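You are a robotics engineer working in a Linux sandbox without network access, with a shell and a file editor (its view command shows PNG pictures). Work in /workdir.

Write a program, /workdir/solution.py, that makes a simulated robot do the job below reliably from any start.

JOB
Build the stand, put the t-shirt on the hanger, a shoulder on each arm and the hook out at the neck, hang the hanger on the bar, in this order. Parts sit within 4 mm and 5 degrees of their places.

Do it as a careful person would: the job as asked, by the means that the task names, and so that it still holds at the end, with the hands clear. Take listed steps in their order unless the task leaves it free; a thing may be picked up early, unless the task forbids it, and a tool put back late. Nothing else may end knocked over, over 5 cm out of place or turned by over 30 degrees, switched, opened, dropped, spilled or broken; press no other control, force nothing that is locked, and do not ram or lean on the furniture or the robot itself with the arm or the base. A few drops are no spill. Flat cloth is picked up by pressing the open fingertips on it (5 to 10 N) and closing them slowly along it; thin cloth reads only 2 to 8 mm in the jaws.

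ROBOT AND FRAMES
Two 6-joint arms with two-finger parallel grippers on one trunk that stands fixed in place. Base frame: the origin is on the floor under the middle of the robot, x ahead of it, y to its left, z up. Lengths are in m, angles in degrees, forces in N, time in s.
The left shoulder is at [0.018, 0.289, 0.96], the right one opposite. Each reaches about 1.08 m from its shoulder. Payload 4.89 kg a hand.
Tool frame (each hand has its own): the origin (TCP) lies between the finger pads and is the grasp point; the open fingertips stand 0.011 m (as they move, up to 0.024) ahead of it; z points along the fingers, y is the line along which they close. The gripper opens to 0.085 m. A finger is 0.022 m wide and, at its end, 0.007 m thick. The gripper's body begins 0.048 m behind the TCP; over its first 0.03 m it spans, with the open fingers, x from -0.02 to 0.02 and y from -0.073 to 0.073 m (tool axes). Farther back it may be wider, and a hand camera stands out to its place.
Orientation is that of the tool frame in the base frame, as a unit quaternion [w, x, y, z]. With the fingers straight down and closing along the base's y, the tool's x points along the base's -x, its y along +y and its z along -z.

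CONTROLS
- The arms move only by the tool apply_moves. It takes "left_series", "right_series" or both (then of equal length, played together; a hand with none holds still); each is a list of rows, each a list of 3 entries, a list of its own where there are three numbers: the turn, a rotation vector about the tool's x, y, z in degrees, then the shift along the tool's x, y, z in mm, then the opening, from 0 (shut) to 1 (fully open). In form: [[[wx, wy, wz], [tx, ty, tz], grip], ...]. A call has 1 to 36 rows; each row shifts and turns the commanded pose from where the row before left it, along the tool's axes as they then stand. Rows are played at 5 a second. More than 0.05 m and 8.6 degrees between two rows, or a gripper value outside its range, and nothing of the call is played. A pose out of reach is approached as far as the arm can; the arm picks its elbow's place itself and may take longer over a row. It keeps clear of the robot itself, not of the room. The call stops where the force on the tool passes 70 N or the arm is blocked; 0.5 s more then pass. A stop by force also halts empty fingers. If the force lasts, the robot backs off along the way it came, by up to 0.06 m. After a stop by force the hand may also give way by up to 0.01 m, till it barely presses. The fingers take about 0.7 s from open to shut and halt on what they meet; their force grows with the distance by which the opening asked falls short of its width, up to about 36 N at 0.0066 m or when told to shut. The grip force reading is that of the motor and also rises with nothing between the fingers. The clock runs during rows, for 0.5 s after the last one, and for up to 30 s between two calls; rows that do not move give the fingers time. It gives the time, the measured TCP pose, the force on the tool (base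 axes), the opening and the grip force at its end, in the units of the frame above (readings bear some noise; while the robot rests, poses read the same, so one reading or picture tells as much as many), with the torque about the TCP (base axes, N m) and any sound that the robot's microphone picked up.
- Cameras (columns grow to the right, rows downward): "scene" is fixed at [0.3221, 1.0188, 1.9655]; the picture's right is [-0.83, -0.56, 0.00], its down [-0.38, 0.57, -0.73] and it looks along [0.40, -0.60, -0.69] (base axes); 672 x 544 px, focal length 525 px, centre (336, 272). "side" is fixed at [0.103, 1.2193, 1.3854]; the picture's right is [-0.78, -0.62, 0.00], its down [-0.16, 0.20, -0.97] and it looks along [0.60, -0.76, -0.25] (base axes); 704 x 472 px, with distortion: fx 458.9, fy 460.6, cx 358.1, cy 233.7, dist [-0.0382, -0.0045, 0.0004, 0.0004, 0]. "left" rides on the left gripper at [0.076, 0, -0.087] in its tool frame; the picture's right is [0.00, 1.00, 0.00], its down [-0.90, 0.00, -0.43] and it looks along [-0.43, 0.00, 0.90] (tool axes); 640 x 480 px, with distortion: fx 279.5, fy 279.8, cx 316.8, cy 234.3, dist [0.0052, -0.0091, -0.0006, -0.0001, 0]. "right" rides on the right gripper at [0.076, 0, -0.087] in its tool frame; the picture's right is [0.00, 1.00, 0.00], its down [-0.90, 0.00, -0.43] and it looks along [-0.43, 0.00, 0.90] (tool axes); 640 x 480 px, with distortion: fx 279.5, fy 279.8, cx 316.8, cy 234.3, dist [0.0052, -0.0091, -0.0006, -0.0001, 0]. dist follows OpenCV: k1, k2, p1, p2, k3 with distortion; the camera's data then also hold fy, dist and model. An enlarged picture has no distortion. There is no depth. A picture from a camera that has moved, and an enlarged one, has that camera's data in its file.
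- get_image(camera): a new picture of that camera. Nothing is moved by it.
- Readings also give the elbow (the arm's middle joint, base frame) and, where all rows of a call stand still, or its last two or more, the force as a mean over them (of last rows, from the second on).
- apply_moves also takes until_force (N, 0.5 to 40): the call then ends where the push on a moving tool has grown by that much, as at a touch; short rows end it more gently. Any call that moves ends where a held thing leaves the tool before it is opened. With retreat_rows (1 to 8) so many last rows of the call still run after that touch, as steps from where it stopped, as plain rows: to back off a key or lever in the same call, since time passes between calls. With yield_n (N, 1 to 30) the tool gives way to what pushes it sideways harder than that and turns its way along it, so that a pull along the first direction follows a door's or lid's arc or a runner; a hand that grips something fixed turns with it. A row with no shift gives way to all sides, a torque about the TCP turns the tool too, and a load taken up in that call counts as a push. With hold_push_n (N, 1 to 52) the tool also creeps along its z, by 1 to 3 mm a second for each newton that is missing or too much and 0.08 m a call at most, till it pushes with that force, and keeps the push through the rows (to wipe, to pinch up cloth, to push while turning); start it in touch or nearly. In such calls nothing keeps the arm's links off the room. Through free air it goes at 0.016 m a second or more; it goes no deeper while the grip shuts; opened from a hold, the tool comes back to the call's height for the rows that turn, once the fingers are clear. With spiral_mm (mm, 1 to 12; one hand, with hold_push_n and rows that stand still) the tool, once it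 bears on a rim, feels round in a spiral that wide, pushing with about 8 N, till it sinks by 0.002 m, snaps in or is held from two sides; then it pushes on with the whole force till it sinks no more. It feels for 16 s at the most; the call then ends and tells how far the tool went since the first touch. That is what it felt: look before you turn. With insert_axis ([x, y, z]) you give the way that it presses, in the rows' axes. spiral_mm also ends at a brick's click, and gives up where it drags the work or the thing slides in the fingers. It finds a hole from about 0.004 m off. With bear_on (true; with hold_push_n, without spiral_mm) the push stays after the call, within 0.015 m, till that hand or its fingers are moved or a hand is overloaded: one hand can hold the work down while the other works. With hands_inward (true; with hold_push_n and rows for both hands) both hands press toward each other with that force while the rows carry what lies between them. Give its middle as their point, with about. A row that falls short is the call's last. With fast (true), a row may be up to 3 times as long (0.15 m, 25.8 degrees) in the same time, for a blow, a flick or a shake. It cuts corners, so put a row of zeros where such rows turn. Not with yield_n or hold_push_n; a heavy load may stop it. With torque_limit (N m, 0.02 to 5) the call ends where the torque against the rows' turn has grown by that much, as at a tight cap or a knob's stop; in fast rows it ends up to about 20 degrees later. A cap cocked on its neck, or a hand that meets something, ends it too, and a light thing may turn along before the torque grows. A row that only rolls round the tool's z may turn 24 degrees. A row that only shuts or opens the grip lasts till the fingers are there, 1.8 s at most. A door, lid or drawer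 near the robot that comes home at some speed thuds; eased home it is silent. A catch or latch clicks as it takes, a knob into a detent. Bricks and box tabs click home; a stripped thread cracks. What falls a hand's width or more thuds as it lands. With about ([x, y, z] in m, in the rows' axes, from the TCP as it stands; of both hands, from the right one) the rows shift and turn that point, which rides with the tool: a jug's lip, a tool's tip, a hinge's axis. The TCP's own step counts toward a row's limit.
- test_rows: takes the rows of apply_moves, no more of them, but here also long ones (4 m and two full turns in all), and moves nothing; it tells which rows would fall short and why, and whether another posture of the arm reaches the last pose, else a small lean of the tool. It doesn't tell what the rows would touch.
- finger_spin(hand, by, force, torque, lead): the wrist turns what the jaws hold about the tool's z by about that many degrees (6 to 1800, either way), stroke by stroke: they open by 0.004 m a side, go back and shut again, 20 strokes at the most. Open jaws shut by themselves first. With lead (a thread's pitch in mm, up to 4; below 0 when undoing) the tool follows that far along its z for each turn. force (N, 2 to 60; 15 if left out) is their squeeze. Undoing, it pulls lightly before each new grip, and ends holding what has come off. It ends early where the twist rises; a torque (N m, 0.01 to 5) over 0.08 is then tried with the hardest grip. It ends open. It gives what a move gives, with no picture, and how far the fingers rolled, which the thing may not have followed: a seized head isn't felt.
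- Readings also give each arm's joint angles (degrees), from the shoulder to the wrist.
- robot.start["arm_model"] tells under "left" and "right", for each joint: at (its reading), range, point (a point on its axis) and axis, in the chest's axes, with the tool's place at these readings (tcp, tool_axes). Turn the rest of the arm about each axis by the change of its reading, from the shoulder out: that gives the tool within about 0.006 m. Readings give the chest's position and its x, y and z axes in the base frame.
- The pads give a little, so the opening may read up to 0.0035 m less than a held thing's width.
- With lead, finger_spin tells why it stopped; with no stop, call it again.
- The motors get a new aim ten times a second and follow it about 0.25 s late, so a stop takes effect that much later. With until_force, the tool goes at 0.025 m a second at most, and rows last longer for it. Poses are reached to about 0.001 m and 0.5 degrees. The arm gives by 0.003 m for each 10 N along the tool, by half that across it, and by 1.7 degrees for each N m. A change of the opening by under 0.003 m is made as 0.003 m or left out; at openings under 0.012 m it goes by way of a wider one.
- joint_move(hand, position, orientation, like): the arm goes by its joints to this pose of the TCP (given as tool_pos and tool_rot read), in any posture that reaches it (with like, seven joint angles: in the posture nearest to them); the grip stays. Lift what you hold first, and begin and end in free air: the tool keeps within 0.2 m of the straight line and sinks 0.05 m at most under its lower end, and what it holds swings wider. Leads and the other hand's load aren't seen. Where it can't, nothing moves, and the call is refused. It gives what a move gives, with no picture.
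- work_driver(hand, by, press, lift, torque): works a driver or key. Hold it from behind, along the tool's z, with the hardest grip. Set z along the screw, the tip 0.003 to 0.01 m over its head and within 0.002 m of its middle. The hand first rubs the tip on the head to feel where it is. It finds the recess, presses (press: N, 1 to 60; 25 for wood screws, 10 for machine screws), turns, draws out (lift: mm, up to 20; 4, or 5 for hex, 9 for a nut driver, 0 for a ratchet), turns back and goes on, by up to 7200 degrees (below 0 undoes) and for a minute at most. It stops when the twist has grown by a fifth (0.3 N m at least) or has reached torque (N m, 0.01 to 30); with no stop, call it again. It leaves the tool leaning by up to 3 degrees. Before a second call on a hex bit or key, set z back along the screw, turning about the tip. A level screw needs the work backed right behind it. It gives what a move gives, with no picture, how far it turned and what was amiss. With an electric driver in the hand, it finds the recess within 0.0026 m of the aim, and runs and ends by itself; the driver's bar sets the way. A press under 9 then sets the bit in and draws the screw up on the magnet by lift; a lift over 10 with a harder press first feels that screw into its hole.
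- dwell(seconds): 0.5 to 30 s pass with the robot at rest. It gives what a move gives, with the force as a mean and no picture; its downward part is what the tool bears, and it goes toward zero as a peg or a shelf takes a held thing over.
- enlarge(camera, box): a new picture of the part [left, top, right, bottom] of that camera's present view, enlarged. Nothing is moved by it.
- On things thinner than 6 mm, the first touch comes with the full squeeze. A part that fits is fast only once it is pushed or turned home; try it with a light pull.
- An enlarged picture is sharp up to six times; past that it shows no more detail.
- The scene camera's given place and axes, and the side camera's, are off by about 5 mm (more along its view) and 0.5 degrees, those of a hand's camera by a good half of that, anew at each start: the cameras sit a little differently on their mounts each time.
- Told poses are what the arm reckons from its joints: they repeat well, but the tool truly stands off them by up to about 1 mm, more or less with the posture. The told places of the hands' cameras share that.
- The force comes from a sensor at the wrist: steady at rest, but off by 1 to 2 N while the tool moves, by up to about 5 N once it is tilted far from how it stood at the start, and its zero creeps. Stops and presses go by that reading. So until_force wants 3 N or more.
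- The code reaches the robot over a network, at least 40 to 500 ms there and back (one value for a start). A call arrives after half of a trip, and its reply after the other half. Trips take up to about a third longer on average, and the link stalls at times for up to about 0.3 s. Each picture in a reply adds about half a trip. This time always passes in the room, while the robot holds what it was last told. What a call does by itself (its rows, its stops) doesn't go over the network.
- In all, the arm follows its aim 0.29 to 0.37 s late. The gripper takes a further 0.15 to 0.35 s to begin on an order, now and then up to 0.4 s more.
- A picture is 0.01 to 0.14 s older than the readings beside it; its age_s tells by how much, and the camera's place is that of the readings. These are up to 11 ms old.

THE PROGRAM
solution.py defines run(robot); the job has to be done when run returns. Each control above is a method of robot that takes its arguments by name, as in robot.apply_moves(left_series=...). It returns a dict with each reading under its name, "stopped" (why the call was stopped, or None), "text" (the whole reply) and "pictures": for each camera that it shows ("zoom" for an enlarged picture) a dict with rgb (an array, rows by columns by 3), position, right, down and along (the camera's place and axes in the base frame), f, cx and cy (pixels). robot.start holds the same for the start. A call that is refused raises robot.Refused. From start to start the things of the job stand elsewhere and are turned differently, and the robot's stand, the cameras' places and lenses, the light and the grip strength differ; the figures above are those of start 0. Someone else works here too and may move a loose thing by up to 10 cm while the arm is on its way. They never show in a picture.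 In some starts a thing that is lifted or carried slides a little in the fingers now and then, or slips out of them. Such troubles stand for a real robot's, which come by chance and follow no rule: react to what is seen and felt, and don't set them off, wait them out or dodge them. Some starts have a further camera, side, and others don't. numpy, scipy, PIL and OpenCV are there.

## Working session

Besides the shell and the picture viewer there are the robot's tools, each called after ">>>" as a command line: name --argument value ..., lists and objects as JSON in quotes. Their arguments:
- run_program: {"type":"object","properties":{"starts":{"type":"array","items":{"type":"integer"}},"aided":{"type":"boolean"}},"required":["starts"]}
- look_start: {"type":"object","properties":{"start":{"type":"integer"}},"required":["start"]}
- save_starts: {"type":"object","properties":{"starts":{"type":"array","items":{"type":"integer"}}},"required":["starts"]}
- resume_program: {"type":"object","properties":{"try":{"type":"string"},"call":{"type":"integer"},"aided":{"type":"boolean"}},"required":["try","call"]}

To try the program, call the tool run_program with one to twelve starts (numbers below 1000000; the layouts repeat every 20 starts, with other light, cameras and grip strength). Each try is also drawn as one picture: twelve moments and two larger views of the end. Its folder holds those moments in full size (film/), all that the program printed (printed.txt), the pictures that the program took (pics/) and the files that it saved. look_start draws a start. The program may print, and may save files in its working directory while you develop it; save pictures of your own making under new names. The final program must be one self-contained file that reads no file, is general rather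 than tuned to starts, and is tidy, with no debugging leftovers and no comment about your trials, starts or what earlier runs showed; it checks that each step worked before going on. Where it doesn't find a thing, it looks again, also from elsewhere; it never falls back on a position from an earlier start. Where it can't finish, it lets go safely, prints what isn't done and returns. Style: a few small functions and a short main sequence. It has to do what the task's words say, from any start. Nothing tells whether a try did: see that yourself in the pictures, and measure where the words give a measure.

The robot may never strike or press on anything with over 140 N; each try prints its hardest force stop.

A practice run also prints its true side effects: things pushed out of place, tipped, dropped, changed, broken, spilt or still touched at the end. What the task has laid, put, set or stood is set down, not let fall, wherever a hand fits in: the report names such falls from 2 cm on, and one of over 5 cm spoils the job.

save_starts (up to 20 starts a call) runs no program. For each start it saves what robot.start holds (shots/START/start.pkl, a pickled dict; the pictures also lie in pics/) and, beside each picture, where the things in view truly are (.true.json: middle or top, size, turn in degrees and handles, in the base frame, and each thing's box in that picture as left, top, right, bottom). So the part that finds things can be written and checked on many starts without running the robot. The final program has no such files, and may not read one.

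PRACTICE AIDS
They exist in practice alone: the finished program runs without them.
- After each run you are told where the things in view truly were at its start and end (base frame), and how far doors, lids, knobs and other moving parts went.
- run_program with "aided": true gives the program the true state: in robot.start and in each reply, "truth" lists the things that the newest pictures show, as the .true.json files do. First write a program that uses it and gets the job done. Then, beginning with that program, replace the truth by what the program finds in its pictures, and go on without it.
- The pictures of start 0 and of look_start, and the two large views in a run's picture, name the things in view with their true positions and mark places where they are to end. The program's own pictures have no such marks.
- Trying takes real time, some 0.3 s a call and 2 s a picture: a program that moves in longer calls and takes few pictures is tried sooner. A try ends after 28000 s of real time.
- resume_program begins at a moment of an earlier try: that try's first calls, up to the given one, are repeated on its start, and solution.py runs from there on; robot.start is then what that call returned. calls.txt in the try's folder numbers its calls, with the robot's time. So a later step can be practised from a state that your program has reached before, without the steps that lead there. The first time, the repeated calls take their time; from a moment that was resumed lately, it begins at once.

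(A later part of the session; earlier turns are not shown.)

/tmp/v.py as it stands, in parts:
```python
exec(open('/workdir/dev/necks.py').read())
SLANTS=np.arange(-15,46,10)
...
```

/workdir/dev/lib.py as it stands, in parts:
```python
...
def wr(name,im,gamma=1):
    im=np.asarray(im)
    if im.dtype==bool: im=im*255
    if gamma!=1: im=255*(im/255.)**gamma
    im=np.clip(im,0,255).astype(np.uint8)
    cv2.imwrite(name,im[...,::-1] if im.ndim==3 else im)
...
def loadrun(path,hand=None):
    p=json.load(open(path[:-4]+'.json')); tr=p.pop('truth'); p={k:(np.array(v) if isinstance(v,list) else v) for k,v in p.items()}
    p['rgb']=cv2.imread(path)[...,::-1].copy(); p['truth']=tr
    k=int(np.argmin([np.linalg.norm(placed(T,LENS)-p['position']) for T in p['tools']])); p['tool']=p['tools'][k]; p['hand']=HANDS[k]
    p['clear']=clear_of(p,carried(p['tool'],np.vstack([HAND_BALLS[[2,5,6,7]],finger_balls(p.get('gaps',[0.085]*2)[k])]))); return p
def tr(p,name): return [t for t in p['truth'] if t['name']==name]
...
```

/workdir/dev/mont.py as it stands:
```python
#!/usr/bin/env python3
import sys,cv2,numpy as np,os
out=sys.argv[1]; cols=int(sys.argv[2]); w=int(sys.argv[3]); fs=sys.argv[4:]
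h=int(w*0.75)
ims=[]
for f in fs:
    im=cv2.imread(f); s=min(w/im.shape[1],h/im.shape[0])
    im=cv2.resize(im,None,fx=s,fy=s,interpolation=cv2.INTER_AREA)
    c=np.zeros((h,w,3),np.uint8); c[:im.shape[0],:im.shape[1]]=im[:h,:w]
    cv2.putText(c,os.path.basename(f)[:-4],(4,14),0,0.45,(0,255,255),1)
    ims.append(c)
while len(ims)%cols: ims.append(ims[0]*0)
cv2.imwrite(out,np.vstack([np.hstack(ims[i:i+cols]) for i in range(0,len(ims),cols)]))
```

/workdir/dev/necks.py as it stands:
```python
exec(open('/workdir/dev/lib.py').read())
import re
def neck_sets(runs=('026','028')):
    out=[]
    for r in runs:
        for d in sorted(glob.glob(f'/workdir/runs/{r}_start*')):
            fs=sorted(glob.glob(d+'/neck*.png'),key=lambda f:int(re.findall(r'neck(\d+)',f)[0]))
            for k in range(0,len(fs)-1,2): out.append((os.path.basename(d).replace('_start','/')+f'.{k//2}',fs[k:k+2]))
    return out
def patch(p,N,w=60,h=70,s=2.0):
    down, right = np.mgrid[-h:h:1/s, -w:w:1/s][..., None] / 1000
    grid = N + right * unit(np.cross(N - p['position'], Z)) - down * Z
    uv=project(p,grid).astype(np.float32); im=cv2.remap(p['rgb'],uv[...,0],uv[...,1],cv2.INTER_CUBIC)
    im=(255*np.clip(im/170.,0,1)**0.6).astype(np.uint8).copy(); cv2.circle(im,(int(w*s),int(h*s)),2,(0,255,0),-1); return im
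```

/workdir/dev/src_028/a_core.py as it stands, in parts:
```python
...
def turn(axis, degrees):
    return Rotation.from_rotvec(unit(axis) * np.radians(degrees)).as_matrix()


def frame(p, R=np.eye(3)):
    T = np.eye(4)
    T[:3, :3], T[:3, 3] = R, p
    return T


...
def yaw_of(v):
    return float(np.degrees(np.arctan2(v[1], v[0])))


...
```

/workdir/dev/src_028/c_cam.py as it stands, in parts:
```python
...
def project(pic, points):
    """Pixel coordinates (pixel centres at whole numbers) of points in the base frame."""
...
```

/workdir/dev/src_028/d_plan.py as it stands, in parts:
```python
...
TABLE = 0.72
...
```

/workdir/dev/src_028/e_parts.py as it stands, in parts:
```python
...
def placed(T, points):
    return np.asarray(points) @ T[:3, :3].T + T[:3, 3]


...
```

```bash
cd /workdir && ls runs/028_start116 runs/028_start105 && cat runs/028_start116/log.txt && cat dev/lib.py && cat dev/g.sh && cat dev/fake.py | head -120
```

```text
runs/028_start105:
calls.txt
d_right.json
d_right.png
e_right.json
e_right.png
film
film.png
fit001.pkl
fit002.pkl
fit003.pkl
fit004.pkl
heap0.json
heap0.png
heap1.json
heap1.png
i_left.json
i_left.png
i_right.json
i_right.png
i_scene.json
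i_scene.png
l_right.json
l_right.png
log.txt
mouth_left.json
mouth_left.png
neck149.json
neck149.png
neck151.json
neck151.png
p_right.json
p_right.png
pics
printed.txt
q_scene.json
q_scene.png
solution.py

runs/028_start116:
calls.txt
d_right.json
d_right.png
e_right.json
e_right.png
film
film.png
fit001.pkl
fit002.pkl
fit003.pkl
fit004.pkl
heap0.json
heap0.png
heap1.json
heap1.png
i_left.json
i_left.png
i_right.json
i_right.png
i_scene.json
i_scene.png
l_right.json
l_right.png
log.txt
mouth_left.json
mouth_left.png
neck163.json
neck163.png
neck165.json
neck165.png
p_right.json
p_right.png
pics
printed.txt
q_scene.json
q_scene.png
solution.py
z0_left.json
z0_left.png
[11:23:52 t=0.0] {'height': 0.045} 
[11:23:54 t=1.6] cal 3.1,0.9,-2.0 #1:75
[11:23:55 t=3.4] cal -1.5,-1.2,1.4 #2:77
[11:24:09 t=24.8]    stop None ['heard: thud'] 
[11:24:18 t=35.3]    stop None ['heard: thud, thud'] 
[11:24:26 t=47.2]    stop None ['heard: thud'] 
[11:24:36 t=61.6]    stop None ['heard: thud, thud, thud'] 
[11:24:45 t=74.0]    stop None ['heard: thud, thud, thud'] 
[11:24:56 t=89.0]    stop None ['heard: thud, thud'] 
[11:24:58 t=91.3]    stop None ['heard: thud'] 
[11:25:06 t=99.3]    stop None ['heard: thud, thud'] 
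[11:25:15 t=109.9]    stop None ['heard: thud, thud'] 
[11:25:55 t=140.9] sleeve err [-1,-1,-1] 
[11:30:41 t=165.4] neck az -100 at [57,1,-318] err [8,-7,4] -6 0.53 1.14
[11:32:32 t=172.2] d gaps 0.0016 0.0016 F [ 0.  -1.  -0.1] neckR [-31,2,10] sl ['-16,84,-61', '21,128,-243', '-68,87,-218', '1,88,306'] 
[11:38:26 t=187.1] mouth gaps 0.0851 0.0016 F [-0.4 -0.9 -0.2] neckR [-15,0,30] sl ['226,262,-68', '227,32,-68', '221,-77,-56', '129,298,-55'] 
[11:45:09 t=207.2] pick left hanger 1.00 err [-2,-1,1] y-101 t90 gap 0.0064 #3:81
[11:50:16 t=222.8] e gaps 0.0064 0.0016 F [ 0.7 -0.8 -0.2] neckR [-16,0,30] tcp [-219,47,-163] FL [-0.1725  0.199   0.1437] TL [ 0.0102 -0.0001  0.0264] hanger [1,-0,-0] tilt 91 dyaw -1 neckH [-235,37,-134] sl ['-391,-8,-321', '-458,-9,59'] lean 6
[11:53:25 t=229.4] i gaps 0.0064 0.0021 F [-9.1 17.9 -1.8] neckR [-19,26,31] tcp [153,20,-151] FL [ 14.8184   1.0289 -15.1402] TL [ 0.1151 -0.2997  0.1393] hanger [2,-1,-0] tilt 90 dyaw -4 neckH [112,17,-134] sl ['108,-66,-277', '-150,-68,-48'] 
[11:55:45 t=235.6] l gaps 0.0069 0.0016 F [-0.3  3.9 -1.1] neckR [-11,25,19] tcp [175,24,-38] FL [ 5.4738  0.3296 -1.6336] TL [-0.0102 -0.0705  0.0568] hanger [3,-1,-1] tilt 89 dyaw -4 neckH [145,21,-53] sl ['197,-61,-233', '-113,4,-83'] 
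[11:56:47 t=238.2] p gaps 0.0069 0.0016 F [ 0.  -2.5  0. ] neckR [-6,13,24] tcp [73,30,-26] FL [-0.668  -0.4994 -0.0669] TL [-0.0381  0.0098  0.0682] hanger [2,-1,-1] tilt 89 dyaw -5 neckH [47,20,-31] sl ['212,-63,-186', '-118,-0,-91'] 
[11:59:58 t=247.2] q gaps 0.0069 0.0168 F [ 0.3 -1.4 -0.6] neckR [71,9,241] tcp [-108,-2,104] FL [-2.0412 -3.1294  0.0116] TL [ 0.0546 -0.0205  0.2871] hanger [3,-1,-1] tilt 49 dyaw -3 neckH [94,5,-45] sl ['199,-157,-212', '-139,11,-104'] 
[12:04:16 t=263.8] z0 gaps 0.0851 0.0048 F [-0.3 -1.1 -1.4] neckR [44,10,148] tcp [-28,-0,52] FL [-2.0323 -3.9958 -1.0361] TL [ 0.2497 -0.1993  0.4138] hanger [1,-0,3] tilt 5 dyaw 1 neckH [89,8,-49] sl ['177,-23,-290', '-149,10,-89'] #4:57 measured [0.4,0.0,-4.4] -4.1 off 0.000
import glob
for f in sorted(glob.glob('/workdir/src/[a-y]_*.py')): exec(compile(open(f).read(),f,'exec'))
import json, pickle, os, sys, time
np.set_printoptions(precision=4,suppress=True,linewidth=180)
def loadpic(path):
    p=json.load(open(path[:-4]+'.json')); p={k:(np.array(v) if isinstance(v,list) else v) for k,v in p.items()}
    p['rgb']=cv2.imread(path)[...,::-1].copy(); return p
def wr(name,im,gamma=1):
    im=np.asarray(im)
    if im.dtype==bool: im=im*255
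    if gamma!=1: im=255*(im/255.)**gamma
    im=np.clip(im,0,255).astype(np.uint8)
    cv2.imwrite(name,im[...,::-1] if im.ndim==3 else im)
def ortho(pic,centre,size,z,px=0.0005,yaw=0):
    """top view: image up = +x (rotated by yaw), image left = +y"""
    nx,ny=int(size[0]/px),int(size[1]/px)
    i,j=np.mgrid[:nx,:ny]
    P=np.array([centre[0],centre[1],z])+((nx/2-i)*px)[...,None]*heading(yaw)+((ny/2-j)*px)[...,None]*heading(yaw+90)
    uv=project(pic,P).astype(np.float32)
    return cv2.remap(pic['rgb'],uv[...,0],uv[...,1],cv2.INTER_CUBIC)
def loadrun(path,hand=None):
    p=json.load(open(path[:-4]+'.json')); tr=p.pop('truth'); p={k:(np.array(v) if isinstance(v,list) else v) for k,v in p.items()}
    p['rgb']=cv2.imread(path)[...,::-1].copy(); p['truth']=tr
    k=int(np.argmin([np.linalg.norm(placed(T,LENS)-p['position']) for T in p['tools']])); p['tool']=p['tools'][k]; p['hand']=HANDS[k]
    p['clear']=clear_of(p,carried(p['tool'],np.vstack([HAND_BALLS[[2,5,6,7]],finger_balls(p.get('gaps',[0.085]*2)[k])]))); return p
def tr(p,name): return [t for t in p['truth'] if t['name']==name]
NAMES={'joiner':'tube joiner','hook':'side hook','head':'post head','knob':'end knob','tube':'steel tube','bar':'top bar'}
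def alltruth(pics):
    return list({(t['name'],tuple(t['centre'])):t for p in pics for t in p['truth']}.values())
def overlay(p,T,solids,col=(0,255,0),im=None):
    im=(255*(p['rgb']/255.)**0.7).astype(np.uint8).copy() if im is None else im
    for u in project(p,outline(p['position'],T,solids)[0]): cv2.circle(im,tuple(np.round(u).astype(int)),1,col,-1)
    return im
def sheet(ims,cols,w,name='/tmp/m1.png'):
    ims=[cv2.resize(i,(w,w*3//4),interpolation=cv2.INTER_AREA) for i in ims]; ims+=[ims[0]*0]*(-len(ims)%cols)
    wr(name,np.vstack([np.hstack(ims[k:k+cols]) for k in range(0,len(ims),cols)]))
def loadraw(path,gap=0.085):
    """a picture from a run's pics/ folder"""
    p=loadpic(path); y=p['right']; z=unit(0.903*p['along']-0.43*p['down']); R=np.column_stack([np.cross(y,z),y,z]); p['tool']=frame(p['position']-R@LENS,R)
    p['clear']=clear_of(p,carried(p['tool'],np.vstack([HAND_BALLS[[2,5,6,7]],finger_balls(gap)]))); return p
#!/bin/bash
# montage with gamma: g.sh cols width files -> /tmp/m1.png
python3 /workdir/dev/mont.py /tmp/m1.png "$@"
python3 -c "
import cv2,numpy as np
im=cv2.imread('/tmp/m1.png'); cv2.imwrite('/tmp/m1.png',(255*(im/255.)**0.6).astype(np.uint8))"
"""kinematic dry run of solution.py: python3 dev/fake.py START"""
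import sys,pickle,json,glob,numpy as np,os,time
src=open('/workdir/solution.py').read(); G={}; exec(compile(src,'solution.py','exec'),G)
from scipy.spatial.transform import Rotation
os.makedirs('/tmp/fk',exist_ok=True); os.chdir('/tmp/fk')
if os.path.exists('log.txt'): os.remove('log.txt')
G['keep']=lambda *a: None
if os.path.exists('/workdir/dev/patch.py'): exec(open('/workdir/dev/patch.py').read(),G)
class Fake:
    class Refused(Exception): pass
    def __init__(s,n):
        s.n=n
        s.start=pickle.load(open(f'/workdir/shots/{n}/start.pkl','rb'))
        th={}
        for f in glob.glob(f'/workdir/shots/{n}/pics/*.true.json'):
            for x in json.load(open(f))['things']: th[(x['name'],tuple(x['centre']))]=x
        s.start['truth']=list(th.values()); s.now=dict(s.start); s.now['text']=''
        for t in s.start['truth']:
            if t['name']=='t-shirt': t['neck']=[0.627,0.178,1.085]
        s.T={h:G['Rig'](s).pose(h) for h in ('left','right')}; s.calls=0; s.width={'left':0.002,'right':0.002}
    def apply_moves(s,**a):
        s.calls+=1
        for h in s.T:
            for w,t,g in a.get(h+'_series',[]):
                assert np.linalg.norm(w)<8.6*(3 if a.get('fast') else 1)+1e-6 and np.linalg.norm(t)<50*(3 if a.get('fast') else 1)+1e-6
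                s.T[h]=s.T[h]@G['frame'](np.array(t)/1000,Rotation.from_rotvec(np.radians(w)).as_matrix())
                s.now[h+'_finger_gap']=max(s.width[h],g*0.085)
            if a.get(h+'_series') and a.get('insert_axis'): s.T[h]=s.T[h]@G['frame'](np.array(a['insert_axis'])*G.get('SINK',0.013))
            q=G['joints_for'](h,s.T[h])
            if G['slack'](q)<0: sys.stderr.write(f'{s.n} {h} t={s.now["clock"]} bad {q}\n')
            x,y,z,w=Rotation.from_matrix(s.T[h][:3,:3]).as_quat()
            s.now[h+'_tool_rot']=[w,x,y,z]; s.now[h+'_tool_pos']=list(s.T[h][:3,3])
            if q is not None: s.now[h+'_joint angles']=list(np.insert(q,2,0))
        s.now['clock']=round(s.now['clock']+0.7+0.2*max(len(a.get(h+'_series',[])) for h in s.T),1)
        return dict(s.now)
    def dwell(s,seconds): s.now['clock']+=seconds; return dict(s.now)
    def get_image(s,camera): return dict(s.now,pictures=s.start['pictures'])
    def enlarge(s,camera,box): return dict(s.now,pictures={'zoom':s.start['pictures'][camera]})
np.set_printoptions(precision=3,suppress=True,linewidth=200)
for n in sys.argv[1:]:
    import io,contextlib,traceback
    buf=io.StringIO(); r=Fake(int(n)); t0=time.time()
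    try:
        with contextlib.redirect_stdout(buf): G['run'](r)
        print(n,'ok',r.now['clock'],'calls',r.calls,'cpu',round(time.time()-t0),buf.getvalue()[-900:])
    except Exception as e:
        print(n,buf.getvalue()[-900:]); tb=traceback.extract_tb(e.__traceback__); print(" > ".join(f"{f.name}:{f.lineno}" for f in tb[1:]), repr(e)[:200])
```

```bash
cd /workdir && cat src/i_stand.py
```

```text
# ---------------------------------------------------------------- building the stand

class Joint:
    """Where a part goes on a post: the heights of the mouth that it enters and of its seat, and the mouth's shape."""

    def __init__(self, kind, mouth, seat, shape):
        self.kind, self.mouth, self.seat, self.shape = kind, mouth, seat, shape


TUBE_END = [rod(-0.04, 0, 0.008)]
JOINTS = [Joint('tube', SOCKET_TOP, 0.732, [rod(0, 0.0001, 0.00845), rod(-0.03, 0, 0.0143)]),
          Joint('joiner', 1.067, 1.032, TUBE_END),
          Joint('tube', 1.108, 1.073, [rod(0, 0.0001, 0.00845), rod(-0.04, 0, 0.0125)]),
          Joint('hook', 1.408, 1.108, TUBE_END),
          Joint('head', 1.408, 1.372, TUBE_END)]
BAR_JOINT = Joint('bar', 1.444, 1.415, [rod(-0.029, 0, 0.004), rod(-0.05, -0.029, 0.0125)])
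KNOB_JOINT = Joint('knob', 1.444, 1.431, [rod(-0.013, 0, 0.004), rod(-0.029, -0.013, 0.0135), rod(-0.013, -0.029, 0.0135)])
HOVER, BAR_HEIGHT = 0.035, 1.423
GIVE = 0.0005  # how far a level hand gives for each N
BAR_GIVE = 0.008  # how far the bar's far eye gives in the grip for each N m
PECKS = [0 * X] + [0.002 * heading(a) for a in (0, 180, 60, 240, 120, 300)]


def on_post(rig, hand, height):
    return np.r_[rig.sockets[hand][:2], height]


def seatings(rig, hand, joint, G):
    """(ease, pose at the mouth) of the ways in which a hand can seat a part that it holds by grip G."""
    room = Room(rig, hand, gap=0.045, load=NOTHING, beside=NOTHING, without=[hand, 'bar'])
    mouth = on_post(rig, hand, joint.mouth)
    if joint.kind in ROUND:
        yaws = [outward(hand, mouth) - SIDE[hand] * yaw for yaw in (0, -12, 12, -25, 25, -40, 40)]
    else:
        yaws = [yaw_of(rig.sockets[hand] - rig.sockets[OTHER[hand]])]
    for yaw in yaws:
        P = frame(mouth - (0.2 * heading(yaw) if joint is BAR_JOINT else 0), turn(Z, yaw))
        if (ease := room.ease(shifted(P @ G, 0.025 * Z), shifted(P @ G, (joint.seat - joint.mouth) * Z))) > 0:
            yield ease, P


def easiest(ways):
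    """The first of (ease, ...) tuples with room to spare, else the easiest; (0,) if there is none."""
    return choose(iter_chain(ways, [(0.0,)]), lambda way: way[0] + 1e-9, '')


def passing(rig, giver, joint, G):
    taker = OTHER[giver]
    wanted = (G2 for G2 in side_grips(joint.kind, taker) if easiest(seatings(rig, taker, joint, G2))[0] > 0.3)
    return easiest(meetings(rig, giver, joint.kind, G, wanted))


def plans(rig, joint, server):
    """(ease, hand, part, part pose, grip) of the ways to get a part into the server's hand."""
    for hand in (server, OTHER[server]):
        onward = {}
        for part in sorted((p for p in rig.loose if p.kind == joint.kind), key=lambda p: -p.middle[1] * (1 if p.kind == 'tube' else SIDE[hand])):
            for ease, P, G in pickups(rig, part, hand):
                key = G.round(3).tobytes()
                if key not in onward:
                    onward[key] = (easiest(seatings(rig, hand, joint, G)) if hand == server else passing(rig, hand, joint, G))[0]
                yield min(ease, onward[key] + 0.01 * ease), hand, part, P, G


def fetch(rig, joint, server):
    """Picks up a part for the joint, after a fresh look at it; returns the hand that has it."""
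    seen, last = [], []
    for attempt in range(9):
        ease, *plan = easiest(plans(rig, joint, server))
        unseen = [part for part in rig.loose if part.kind == joint.kind and part not in seen]
        if not ease and not unseen:
            survey(rig, attempt)
            continue
        hand, part = plan[:2] if ease else (HANDS[int(unseen[0].middle[1] < 0)], unseen[0])
        park(rig, OTHER[hand])
        if ease and part in last and np.linalg.norm(part.middle - looked) < 0.025:
            pick(rig, *plan)
            return hand
        looked, last = part.middle, inspect(rig, hand, part)
        seen += last
    raise Failed(f'no {joint.kind} is to be had')


def bring(rig, joint, server):
    """Gets a part into the server's hand, held so that it can be seated; returns its pose at the mouth."""
    for _ in range(5):
        hand = next((h for h in HANDS if holds(rig, h)), None) or fetch(rig, joint, server)
        G = np.linalg.inv(rig.held[hand].pose)
        ease, *poses = easiest(seatings(rig, hand, joint, G))
        if hand == server and ease:
            return poses[0]
        ease, *poses = passing(rig, hand, joint, G) if hand != server else (0,)
        if ease:
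            hand_over(rig, hand, *poses)
        else:
            set_down(rig, hand)
    raise Failed(f'the {server} hand gets no good hold of the {joint.kind}')


def views_of(rig, hand, point, count):
    """Pictures of a point from different sides: by this hand's camera if it shows the point, and by the other hand's."""
    other, own = OTHER[hand], camera_at(rig, hand, rig.pose(hand))
    pics = [zoom_on(rig, hand, point, 0.15)] if in_view(own, point - 0.025 * Z) and in_view(own, point + 0.025 * Z) else []

    def likeness(way):
        return max([0.62] + [tool(point, *way)[:3, 2] @ unit(point - pic['position']) for pic in pics])

    while len(pics) < count:
        ways = sorted(product(np.array([60, 70, 50, 40, 30, 20, 10]) * SIDE[hand] + rig.random.uniform(-5, 5), (65, 80, 102, 52)), key=likeness)
        views = [(distance, *way, SIDE[other] * roll, off)
                 for way in ways if likeness(way) < 0.9 for distance, roll, off in product((0.3, 0.4), (0, 45, 90), (25, 12))]
        pics.append(look_at(rig, other, point, 0.17, views))
    return pics


def compare(rig, hand, post, joint, end, views=2):
    """The poses of a post's mouth and of the held part's end above it. Both come from the same pictures, whose errors cancel."""
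    mouth, lean = on_post(rig, post, joint.mouth), 0.015 + 0.045 * (joint.mouth - SOCKET_TOP)
    pics = views_of(rig, hand, (mouth + end[:3, 3]) / 2, views)
    return (locate(pics, frame(mouth), joint.shape, [lean, lean, 0.004], f'top of the {post} post')[:3, 3],
            locate(pics, end, ENDS[joint.kind], [0.03 if joint is BAR_JOINT else 0.014, 0.014, 0.012], joint.kind))


def forward(T):
    return heading(yaw_of(T[:3, 2]))


@contextmanager
def hovering(rig, hand, P):
    """Brings the held part from the front to just above the pose P, and draws the hand back afterwards."""
    T = shifted(P, HOVER * Z) @ np.linalg.inv(rig.held[hand].pose)
    park(rig, OTHER[hand])
    travel(rig, hand, shifted(T, -0.07 * forward(T)))
    try:
        if not holds(rig, hand) or rig.go(hand, T, step=0.02):
            raise Failed('the part slipped')
        yield
    finally:
        rig.go(hand, shifted(rig.pose(hand), -0.07 * forward(T)), step=0.025)


def feel_in(place, depth=0.01, force=4):
    """Pecks round a mouth till the part goes in. `place` moves it by an offset from there and returns its height."""
    for spot in PECKS:
        place(spot + 0.004 * Z, step=0.01)
        if place(spot - depth * Z, step=0.0012, options=dict(until_force=force)) < -0.62 * depth:
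            return spot
        place(spot + 0.004 * Z, step=0.01)
    place(HOVER * Z, step=0.01)
    raise Failed('the part does not go in')


def placer(rig, hand, P):
    G = np.linalg.inv(rig.held[hand].pose)

    def place(offset, **how):
        rig.go(hand, shifted(P, offset) @ G, **how)
        return (rig.pose(hand) @ np.linalg.inv(G))[2, 3] - P[2, 3]

    return place


def slide_home(rig, hand, place, way):
    """Lowers a part along `way` till it bears on its seat, and opens the jaws."""
    for force in (6, 14):
        place(way + 0.006 * Z, step=0.004, options=dict(until_force=force))
        above = place(way - 0.012 * Z, step=0.0012, options=dict(until_force=force)) - way[2]
        if above < 0.005 or not holds(rig, hand):
            break
    if holds(rig, hand) and not -0.01 < above < 0.02:
        place(HOVER * Z, step=0.01)
        raise Failed(f'the {rig.held[hand].kind} finds no seat')
    let_go(rig, hand)


def press_from_above(rig, hand, top):
    """Presses on a knob with the side of the shut fingers, harder each time; tells whether it snapped home."""
    T = tool(top + 0.011 * Z, yaw_of(rig.pose(hand)[:3, 2]), 90)
    rig.go(hand, shifted(T, 0.015 * Z - 0.07 * T[:3, 2]), rest=2, grips={hand: 0})
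    rig.go(hand, shifted(T, 0.015 * Z))
    for force in (40, 55):
        down = shifted(T, -(0.005 + force * GIVE) * Z)
        rig.go(hand, [down] * 4 + [shifted(T, 0.015 * Z)], step=0.003)
        if done := 'snap' in rig.now['text']:
            break
    rig.go(hand, [shifted(T, 0.02 * Z), shifted(T, 0.02 * Z - 0.07 * T[:3, 2])], step=0.02)
    return done


def enter(rig, hand, joint, P):
    """Lines the hovering part up with its mouth and starts it there; returns its pose at the mouth."""
    for _ in range(3):
        mouth, end = compare(rig, hand, hand, joint, held_pose(rig, hand))
        rig.held[hand] = Part(joint.kind, np.linalg.inv(rig.pose(hand)) @ end)
        P = frame(mouth, P[:3, :3])
        placer(rig, hand, P)(HOVER * Z, step=0.02)
        if np.linalg.norm((mouth - end[:3, 3])[:2]) < 0.007:
            park(rig, OTHER[hand])
            return shifted(P, feel_in(placer(rig, hand, P), 0.006 if joint is KNOB_JOINT else 0.01, 9 if joint.mouth == SOCKET_TOP else 4))
    raise Failed(f'the {joint.kind} does not line up')


def mount(rig, hand, joint):
    """Puts one part on a post."""
    P = bring(rig, joint, hand)
    with hovering(rig, hand, P):
        P = enter(rig, hand, joint, P)
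        if joint.mouth == SOCKET_TOP:
            rig.sockets[hand] = np.r_[P[:2, 3], SOCKET_TOP]
        way = on_post(rig, hand, P[2, 3] + joint.seat - joint.mouth) - P[:3, 3]
        slide_home(rig, hand, placer(rig, hand, P), way)
        if joint.kind == 'hook':
            rig.fixed[hand, 'hook'] = Part('hook', shifted(P, way)).balls()
    raise_post(rig, hand, max(rig.fixed[hand][-1, 2], joint.seat + max(b[2] for _, b, _ in SOLIDS[joint.kind])))


def mount_knob(rig, hand):
    P = bring(rig, KNOB_JOINT, hand)
    with hovering(rig, hand, P):
        upright = (P - enter(rig, hand, KNOB_JOINT, P))[:3, 3] * [1, 1, 0]
        if np.linalg.norm(upright) > 0.004:
            rig.go(hand, shifted(rig.pose(hand), upright), step=0.003, options=dict(until_force=5))
        rig.go(hand, shifted(rig.pose(hand), -0.04 * Z), step=0.0012, options=dict(until_force=30))
        done = 'snap' in rig.now['text']
        let_go(rig, hand, 0.015 * Z)
    if not done and not press_from_above(rig, hand, P[:3, 3] + 0.018 * Z):
        print(f'the {hand} knob did not click')
    raise_post(rig, hand, KNOB_JOINT.seat + 0.031)


def bar_between(left, right, up=Z):
    """The pose of the bar whose eyes are in line with two points, with the left eye's foot on the first."""
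    along = unit(left - right)
    across = unit(np.cross(up, along))
    return frame(left - 0.2 * along, np.column_stack([along, across, np.cross(along, across)]))


def measure_bar(rig):
    """Finds where along it the left hand holds the bar, and how its eyes are rolled."""
    travel(rig, 'left', frame(MEETING_PLACE + 0.15 * Z, turn(Z, 90)) @ np.linalg.inv(rig.held['left'].pose))
    eye = held_pose(rig, 'left') @ frame(0.2 * X)
    pic = zoom_on(rig, 'left', placed(eye, 0.008 * Z), 0.11)
    for play in (0.025, 0.002):
        _, eye = edge_fit(pic, eye, ENDS['bar'], np.diag([play, 0.005, 0.002]) @ eye[:3, :3].T, [14 * eye[:3, 0]])
    rig.held['left'] = Part('bar', np.linalg.inv(rig.pose('left')) @ eye @ frame(-0.2 * X))


def far_eye_placer(rig, near, far):
    """As `placer`, for the bar's right eye over the pin `far`, while its left eye rides on the other pin at `near`."""
    G, free = np.linalg.inv(rig.held['left'].pose), rig.torque('left')

    def place(offset, **how):
        left, right = near + min(offset[2] + 0.01, 0) * Z, far + offset
        rig.go('left', bar_between(right + 0.4 * unit(left - right), right) @ G, swing=0.3, **how)
        borne = (free - rig.torque('left')) @ unit(np.cross(left - right, Z))
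        return placed(rig.pose('left') @ np.linalg.inv(G), -0.2 * X)[2] - far[2] + max(borne, 0) * BAR_GIVE

    return place


def mount_bar(rig):
    """Puts the bar's left eye on its pin, then the right one, and lowers the bar."""
    P = bring(rig, BAR_JOINT, 'left')
    measure_bar(rig)
    with hovering(rig, 'left', P @ frame(0.004 * Z, turn(Y, 1.2))):
        bar = held_pose(rig, 'left')
        near, left = compare(rig, 'left', 'left', BAR_JOINT, bar @ frame(0.2 * X), 1)
        far, right = compare(rig, 'left', 'right', BAR_JOINT, bar @ frame(-0.2 * X))
        bar = bar_between(left[:3, 3], right[:3, 3], bar[:3, 2] + right[:3, 2])
        far += placed(bar, -0.2 * X) - right[:3, 3]
        rig.held['left'] = Part('bar', np.linalg.inv(rig.pose('left')) @ bar)
        place = placer(rig, 'left', bar_between(near, far + 0.016 * Z))
        place(HOVER * Z, step=0.02, swing=1.5)
        near = near + feel_in(place) - 0.01 * Z
        try:
            lower = far_eye_placer(rig, near, far)
            slide_home(rig, 'left', lower, feel_in(lower, 0.007) + (BAR_JOINT.seat - BAR_JOINT.mouth) * Z)
        except Failed:
            place(HOVER * Z, step=0.01, swing=1.5)
            raise
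    rig.fixed['bar'] = chain(*(on_post(rig, h, BAR_HEIGHT) for h in HANDS), 0.02)


def aim_hook(rig, hand):
    """Looks at a side hook from above and turns it on its post till it points straight outward."""
    P = frame(on_post(rig, hand, JOINTS[3].seat + 0.001), turn(Z, yaw_of(rig.sockets[hand] - rig.sockets[OTHER[hand]])))
    spot, room = placed(P, 0.025 * X), Room(rig, hand, gap=0.04, without=[hand, (hand, 'hook')])
    views = [(distance, yaw * SIDE[hand], lean, 0, 20) for lean in (35, 45, 55) for distance in (0.26, 0.34) for yaw in (-15, -30, 0, 15)]
    for _ in range(4):
        pic = look_at(rig, hand, spot, 0.15, views)
        score, seen = edge_fit(pic, P @ frame(0 * X, turn(Y, 6)), SOLIDS['hook'] + ENDS['hook'][:1], [0.016 * X, 0.01 * Y], [25 * Z])
        off = wrap(yaw_of(seen[:3, 0]) - yaw_of(P[:3, 0]))
        if score < 0.4 or abs(off) < 2:
            break
        right = frame(seen[:3, 3], P[:3, :3])
        askew = right @ frame(0 * Z, turn(Z, off))
        G = shifted(choose(side_grips('hook', hand), lambda G: room.ease(askew @ G, right @ G), 'the hook is out of reach'), -0.002 * Z)
        travel(rig, hand, askew @ G @ frame(-0.07 * Z), 0.5)
        rig.go(hand, askew @ G, step=0.02)
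        rig.jaws(hand, 0, 1)
        rig.go(hand, right @ G, swing=2)
        rig.jaws(hand, 0.5, 1)
        rig.go(hand, right @ G @ frame(-0.07 * Z), step=0.02)
    park(rig, hand)


def persist(rig, step, *args):
    """Tries a step up to five times; after a failure it looks over the table anew, unless the part is still in hand."""
    def once(rig, attempt):
        in_hand = [hand for hand in HANDS if holds(rig, hand)]
        if attempt and (not in_hand or attempt == 2):
            survey(rig, attempt)
        step(rig, *args)

    retry(rig, once, 5)


def build_stand(rig):
    for hand in HANDS:
        calibrate(rig, hand)
    retry(rig, survey, 3)
    for joint, hand in product(JOINTS, HANDS):
        persist(rig, mount, hand, joint)
    persist(rig, mount_bar)
    for step, hand in product((mount_knob, aim_hook), HANDS):
        persist(rig, step, hand)
```

```bash
cd /workdir && d=runs/028_start116; dev/g.sh 3 520 $d/neck163.png $d/d_right.png $d/mouth_left.png $d/e_right.png $d/i_scene.png $d/i_left.png $d/l_right.png $d/q_scene.png $d/z0_left.png
```

```text
(no output)
```

View /tmp/m1.png

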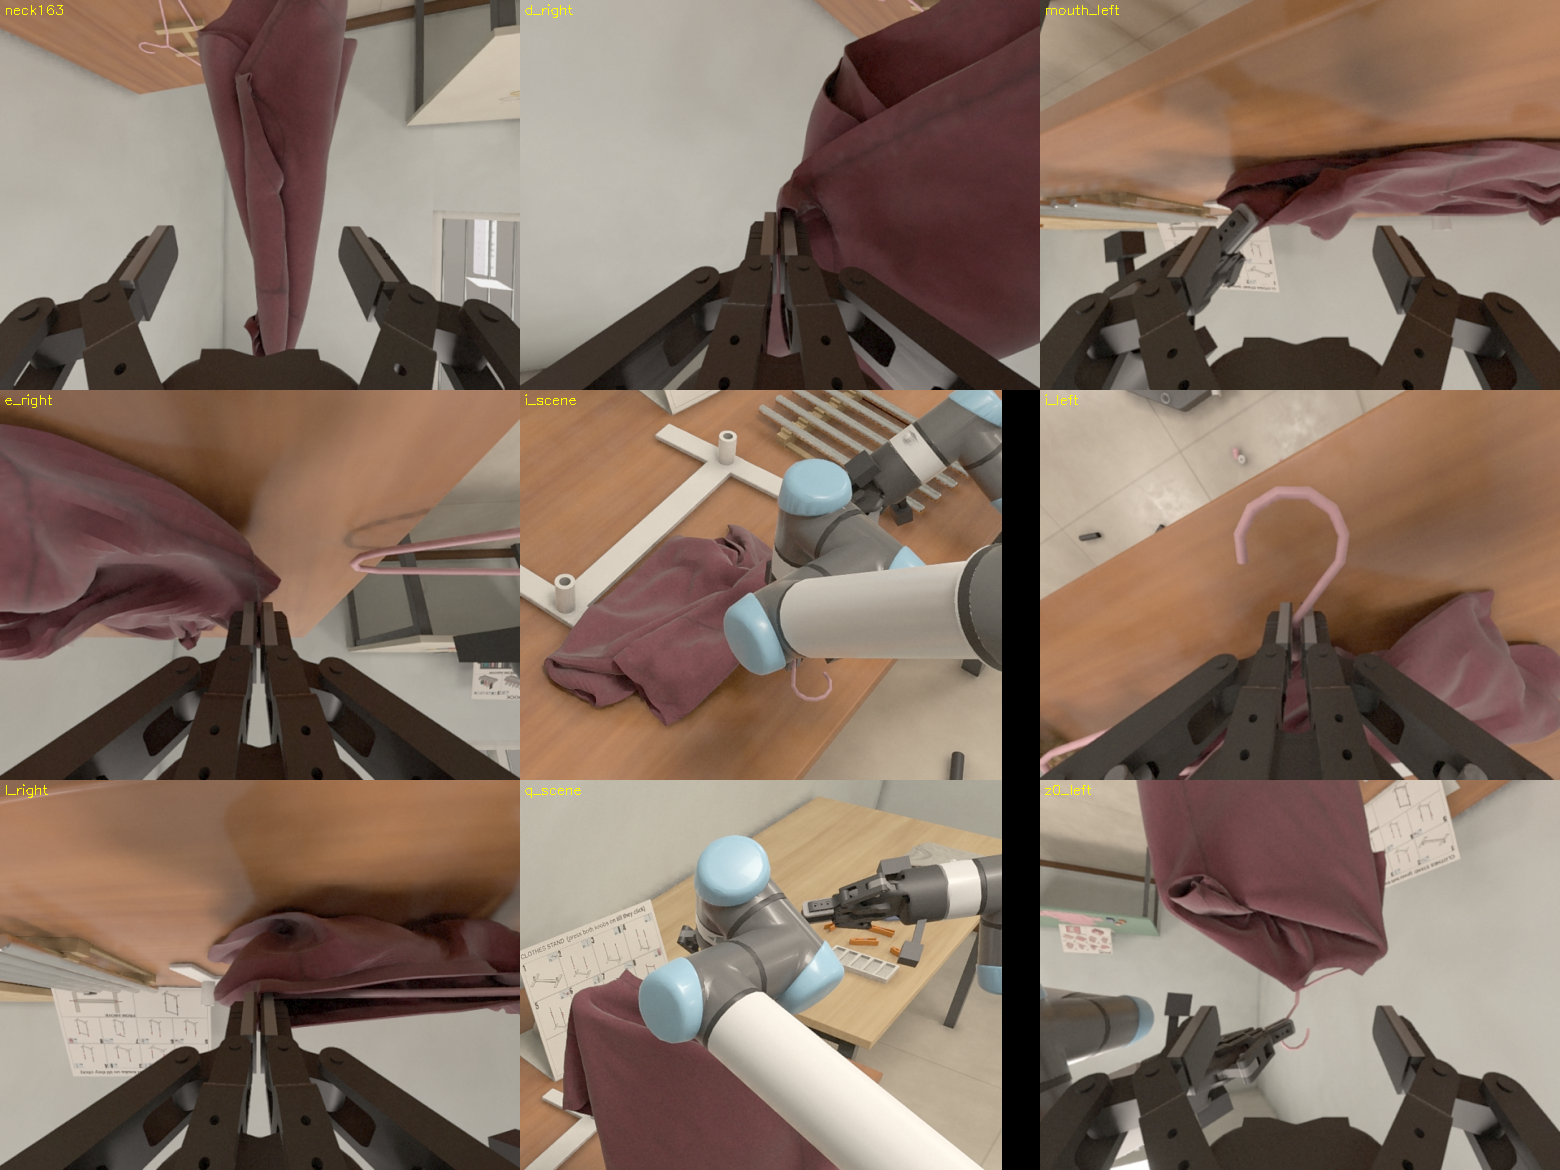

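```bash
cd /workdir && cat > /tmp/w.py <<'E'
exec(open('/workdir/dev/necks.py').read())
ims=[]
for name,fs in neck_sets():
    if not name.endswith('.0'): continue
    ps=[loadrun(f) for f in fs]
    for p in ps:
        N=np.array(tr(p,'t-shirt')[0]['neck']); im=patch(p,N,w=55,h=85,s=1.4)
        axis=p['tools'][0][:3,3]+[0.002,0.008,-0.317]
        cv2.putText(im,name[2:]+f' {yaw_of(N-axis):.0f}',(2,12),0,0.42,(255,255,0),1); ims.append(im)
ims+=[ims[0]*0]*(-len(ims)%10)
wr('/tmp/m1.png',np.vstack([np.hstack(ims[k:k+10]) for k in range(0,len(ims),10)]))
E
python3 /tmp/w.py; python3 /tmp/v.py
```

```text
026/1.0 az -100 err f,l,z [ 7. -1. -3.] swing [-5.  3.  0.] edge [1.17 0.95] w [ 6. 14.] slant [25. 25.]
026/10.0 az -57 err f,l,z [ 7. -1. -2.] swing [-6.  0.  0.] edge [0.85 1.21] w [16. 16.] slant [25. 15.]
026/11.0 az -84 err f,l,z [ 6. -1. -3.] swing [-3.  2.  1.] edge [1.08 1.14] w [14. 20.] slant [25. 15.]
026/12.0 az -104 err f,l,z [7. 1. 1.] swing [-6.  2.  0.] edge [0.93 1.19] w [ 7. 12.] slant [25. 25.]
026/13.0 az -97 err f,l,z [-27. -11.  14.] swing [ 1.  2. -1.] edge [0.55 0.31] w [8. 8.] slant [15. 15.]
026/13.1 az -40 err f,l,z [-105.  -12.   16.] swing [ 1.  2. -1.] edge [0.09 0.17] w [0. 7.] slant [15. 15.]
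026/16.0 az -95 err f,l,z [11. -3. -8.] swing [-7.  2.  1.] edge [0.96 1.2 ] w [12. 15.] slant [15. 15.]
026/18.0 az -93 err f,l,z [ 6. -1. -0.] swing [-3.  4.  0.] edge [1.2  1.24] w [ 8. 15.] slant [25. 25.]
026/2.0 az -90 err f,l,z [-3.  2. -1.] swing [ 4. -0.  0.] edge [0.63 1.14] w [10. 20.] slant [15. 15.]
026/5.0 az -84 err f,l,z [ 4. -1.  2.] swing [-5.  1.  0.] edge [1.1  1.11] w [13. 18.] slant [25. 15.]
028/101.0 az -87 err f,l,z [ 8. -4. -5.] swing [-4.  5.  0.] edge [0.94 0.76] w [13. 18.] slant [25. 25.]
028/103.0 az -66 err f,l,z [ 4.  1. -1.] swing [-3.  0.  0.] edge [0.83 1.23] w [13. 17.] slant [15. 15.]
028/105.0 az -82 err f,l,z [10. -4. -2.] swing [-7.  3.  1.] edge [0.92 0.89] w [17. 20.] slant [15. 15.]
028/110.0 az -76 err f,l,z [ 4. -3.  0.] swing [-3.  2. -1.] edge [1.2  1.16] w [ 9. 18.] slant [25. 25.]
028/111.0 az -53 err f,l,z [ 4. -1.  4.] swing [-3.  2.  0.] edge [1.11 1.2 ] w [14.  5.] slant [15.  5.]
028/111.1 az -127 err f,l,z [-3. 10.  9.] swing [ 0. -8.  0.] edge [0.88 1.1 ] w [ 4. 12.] slant [ 5. 25.]
028/111.2 az -48 err f,l,z [-8.  5. 10.] swing [5. 0. 0.] edge [0.83 1.23] w [14. 16.] slant [25. 15.]
028/112.0 az -91 err f,l,z [10.  1.  2.] swing [-5.  4.  0.] edge [1.17 1.11] w [ 9. 15.] slant [25. 25.]
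028/113.0 az -104 err f,l,z [18. -0. -1.] swing [-5.  8. -1.] edge [1.18 1.07] w [ 8. 15.] slant [25. 25.]
028/114.0 az -97 err f,l,z [4. 0. 2.] swing [-3.  1.  1.] edge [1.2  1.11] w [11. 17.] slant [15.  5.]
028/114.1 az -89 err f,l,z [6. 1. 2.] swing [-1.  1.  0.] edge [1.21 0.99] w [7. 9.] slant [25. 15.]
028/116.0 az -99 err f,l,z [11.  2.  1.] swing [-5.  1.  1.] edge [0.5  1.15] w [ 4. 12.] slant [25. 25.]
028/118.0 az -72 err f,l,z [ 5. -1. -1.] swing [-6.  2.  0.] edge [1.17 1.23] w [16. 19.] slant [25. 15.]
028/127.0 az -108 err f,l,z [5. 2. 7.] swing [ 0.  3. -1.] edge [0.75 1.16] w [12. 25.] slant [25. 25.]
028/127.1 az -138 err f,l,z [5. 3. 5.] swing [-0. -1. -1.] edge [0.33 0.9 ] w [ 2. 23.] slant [-5.  5.]
028/127.2 az -137 err f,l,z [ 2.  2. 11.] swing [ 1. -3.  0.] edge [0.34 0.84] w [ 6. 23.] slant [-5.  5.]
028/127.3 az -160 err f,l,z [67.  8.  7.] swing [-1. -5.  0.] edge [0.03 0.74] w [0. 6.] slant [ 5. -5.]
```

View /tmp/m1.png

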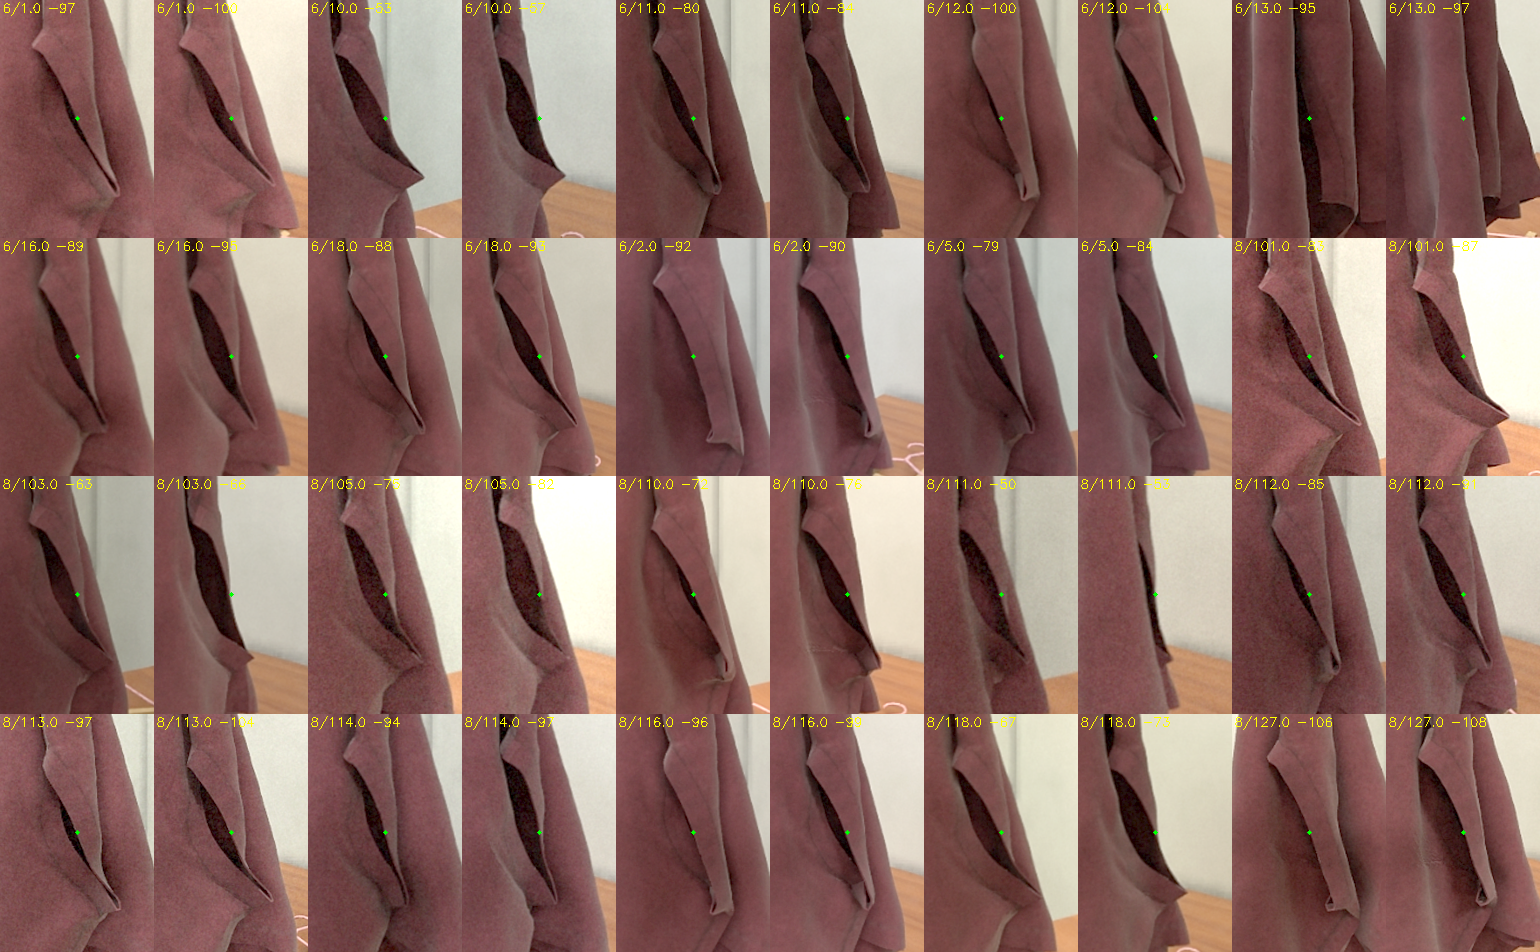

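```bash
cd /workdir && cat > /tmp/w.py <<'E'
exec(open('/workdir/dev/lib.py').read())
ims=[]
for f in sorted(glob.glob('/workdir/runs/028_*/mouth_left.png')):
    p=loadrun(f); T=p['tools'][1]; yaw=yaw_of(T[:3,2])-90; W=frame([*T[:2,3],TABLE],turn(Z,yaw))
    s=2600; z,y=np.mgrid[0.1:-0.03:-1/s,0.2:-0.09:-1/s]
    uv=project(p,placed(W,np.stack([0*y,y,z],-1))).astype(np.float32); im=cv2.remap(p['rgb'],uv[...,0],uv[...,1],cv2.INTER_CUBIC)
    im=(255*np.clip(im/190.,0,1)**0.55).astype(np.uint8).copy()
    for yy in (0,0.04,0.08):
        for zz in (0,0.02,0.04,0.06): cv2.circle(im,(int((0.2-yy)*s),int((0.1-zz)*s)),2,(0,255,0),-1)
    N=(np.array(tr(p,'t-shirt')[0]['neck'])-W[:3,3])@W[:3,:3]; C=(p['position']-W[:3,3])@W[:3,:3]
    q=C+(N-C)*(0-C[0])/(N[0]-C[0]); cv2.circle(im,(int((0.2-q[1])*s),int((0.1-q[2])*s)),4,(255,255,0),-1)
    cv2.putText(im,f.split('/')[3][9:]+f' N {(N*1000).round()} cam {(C*1000).round()} gap {p["gaps"][1]}',(2,16),0,0.55,(255,255,0),1); ims.append(im)
ims+=[ims[0]*0]*(-len(ims)%2)
wr('/tmp/m1.png',np.vstack([np.hstack(ims[k:k+2]) for k in range(0,len(ims),2)]))
E
python3 /tmp/w.py
```

```text
(no output)
```

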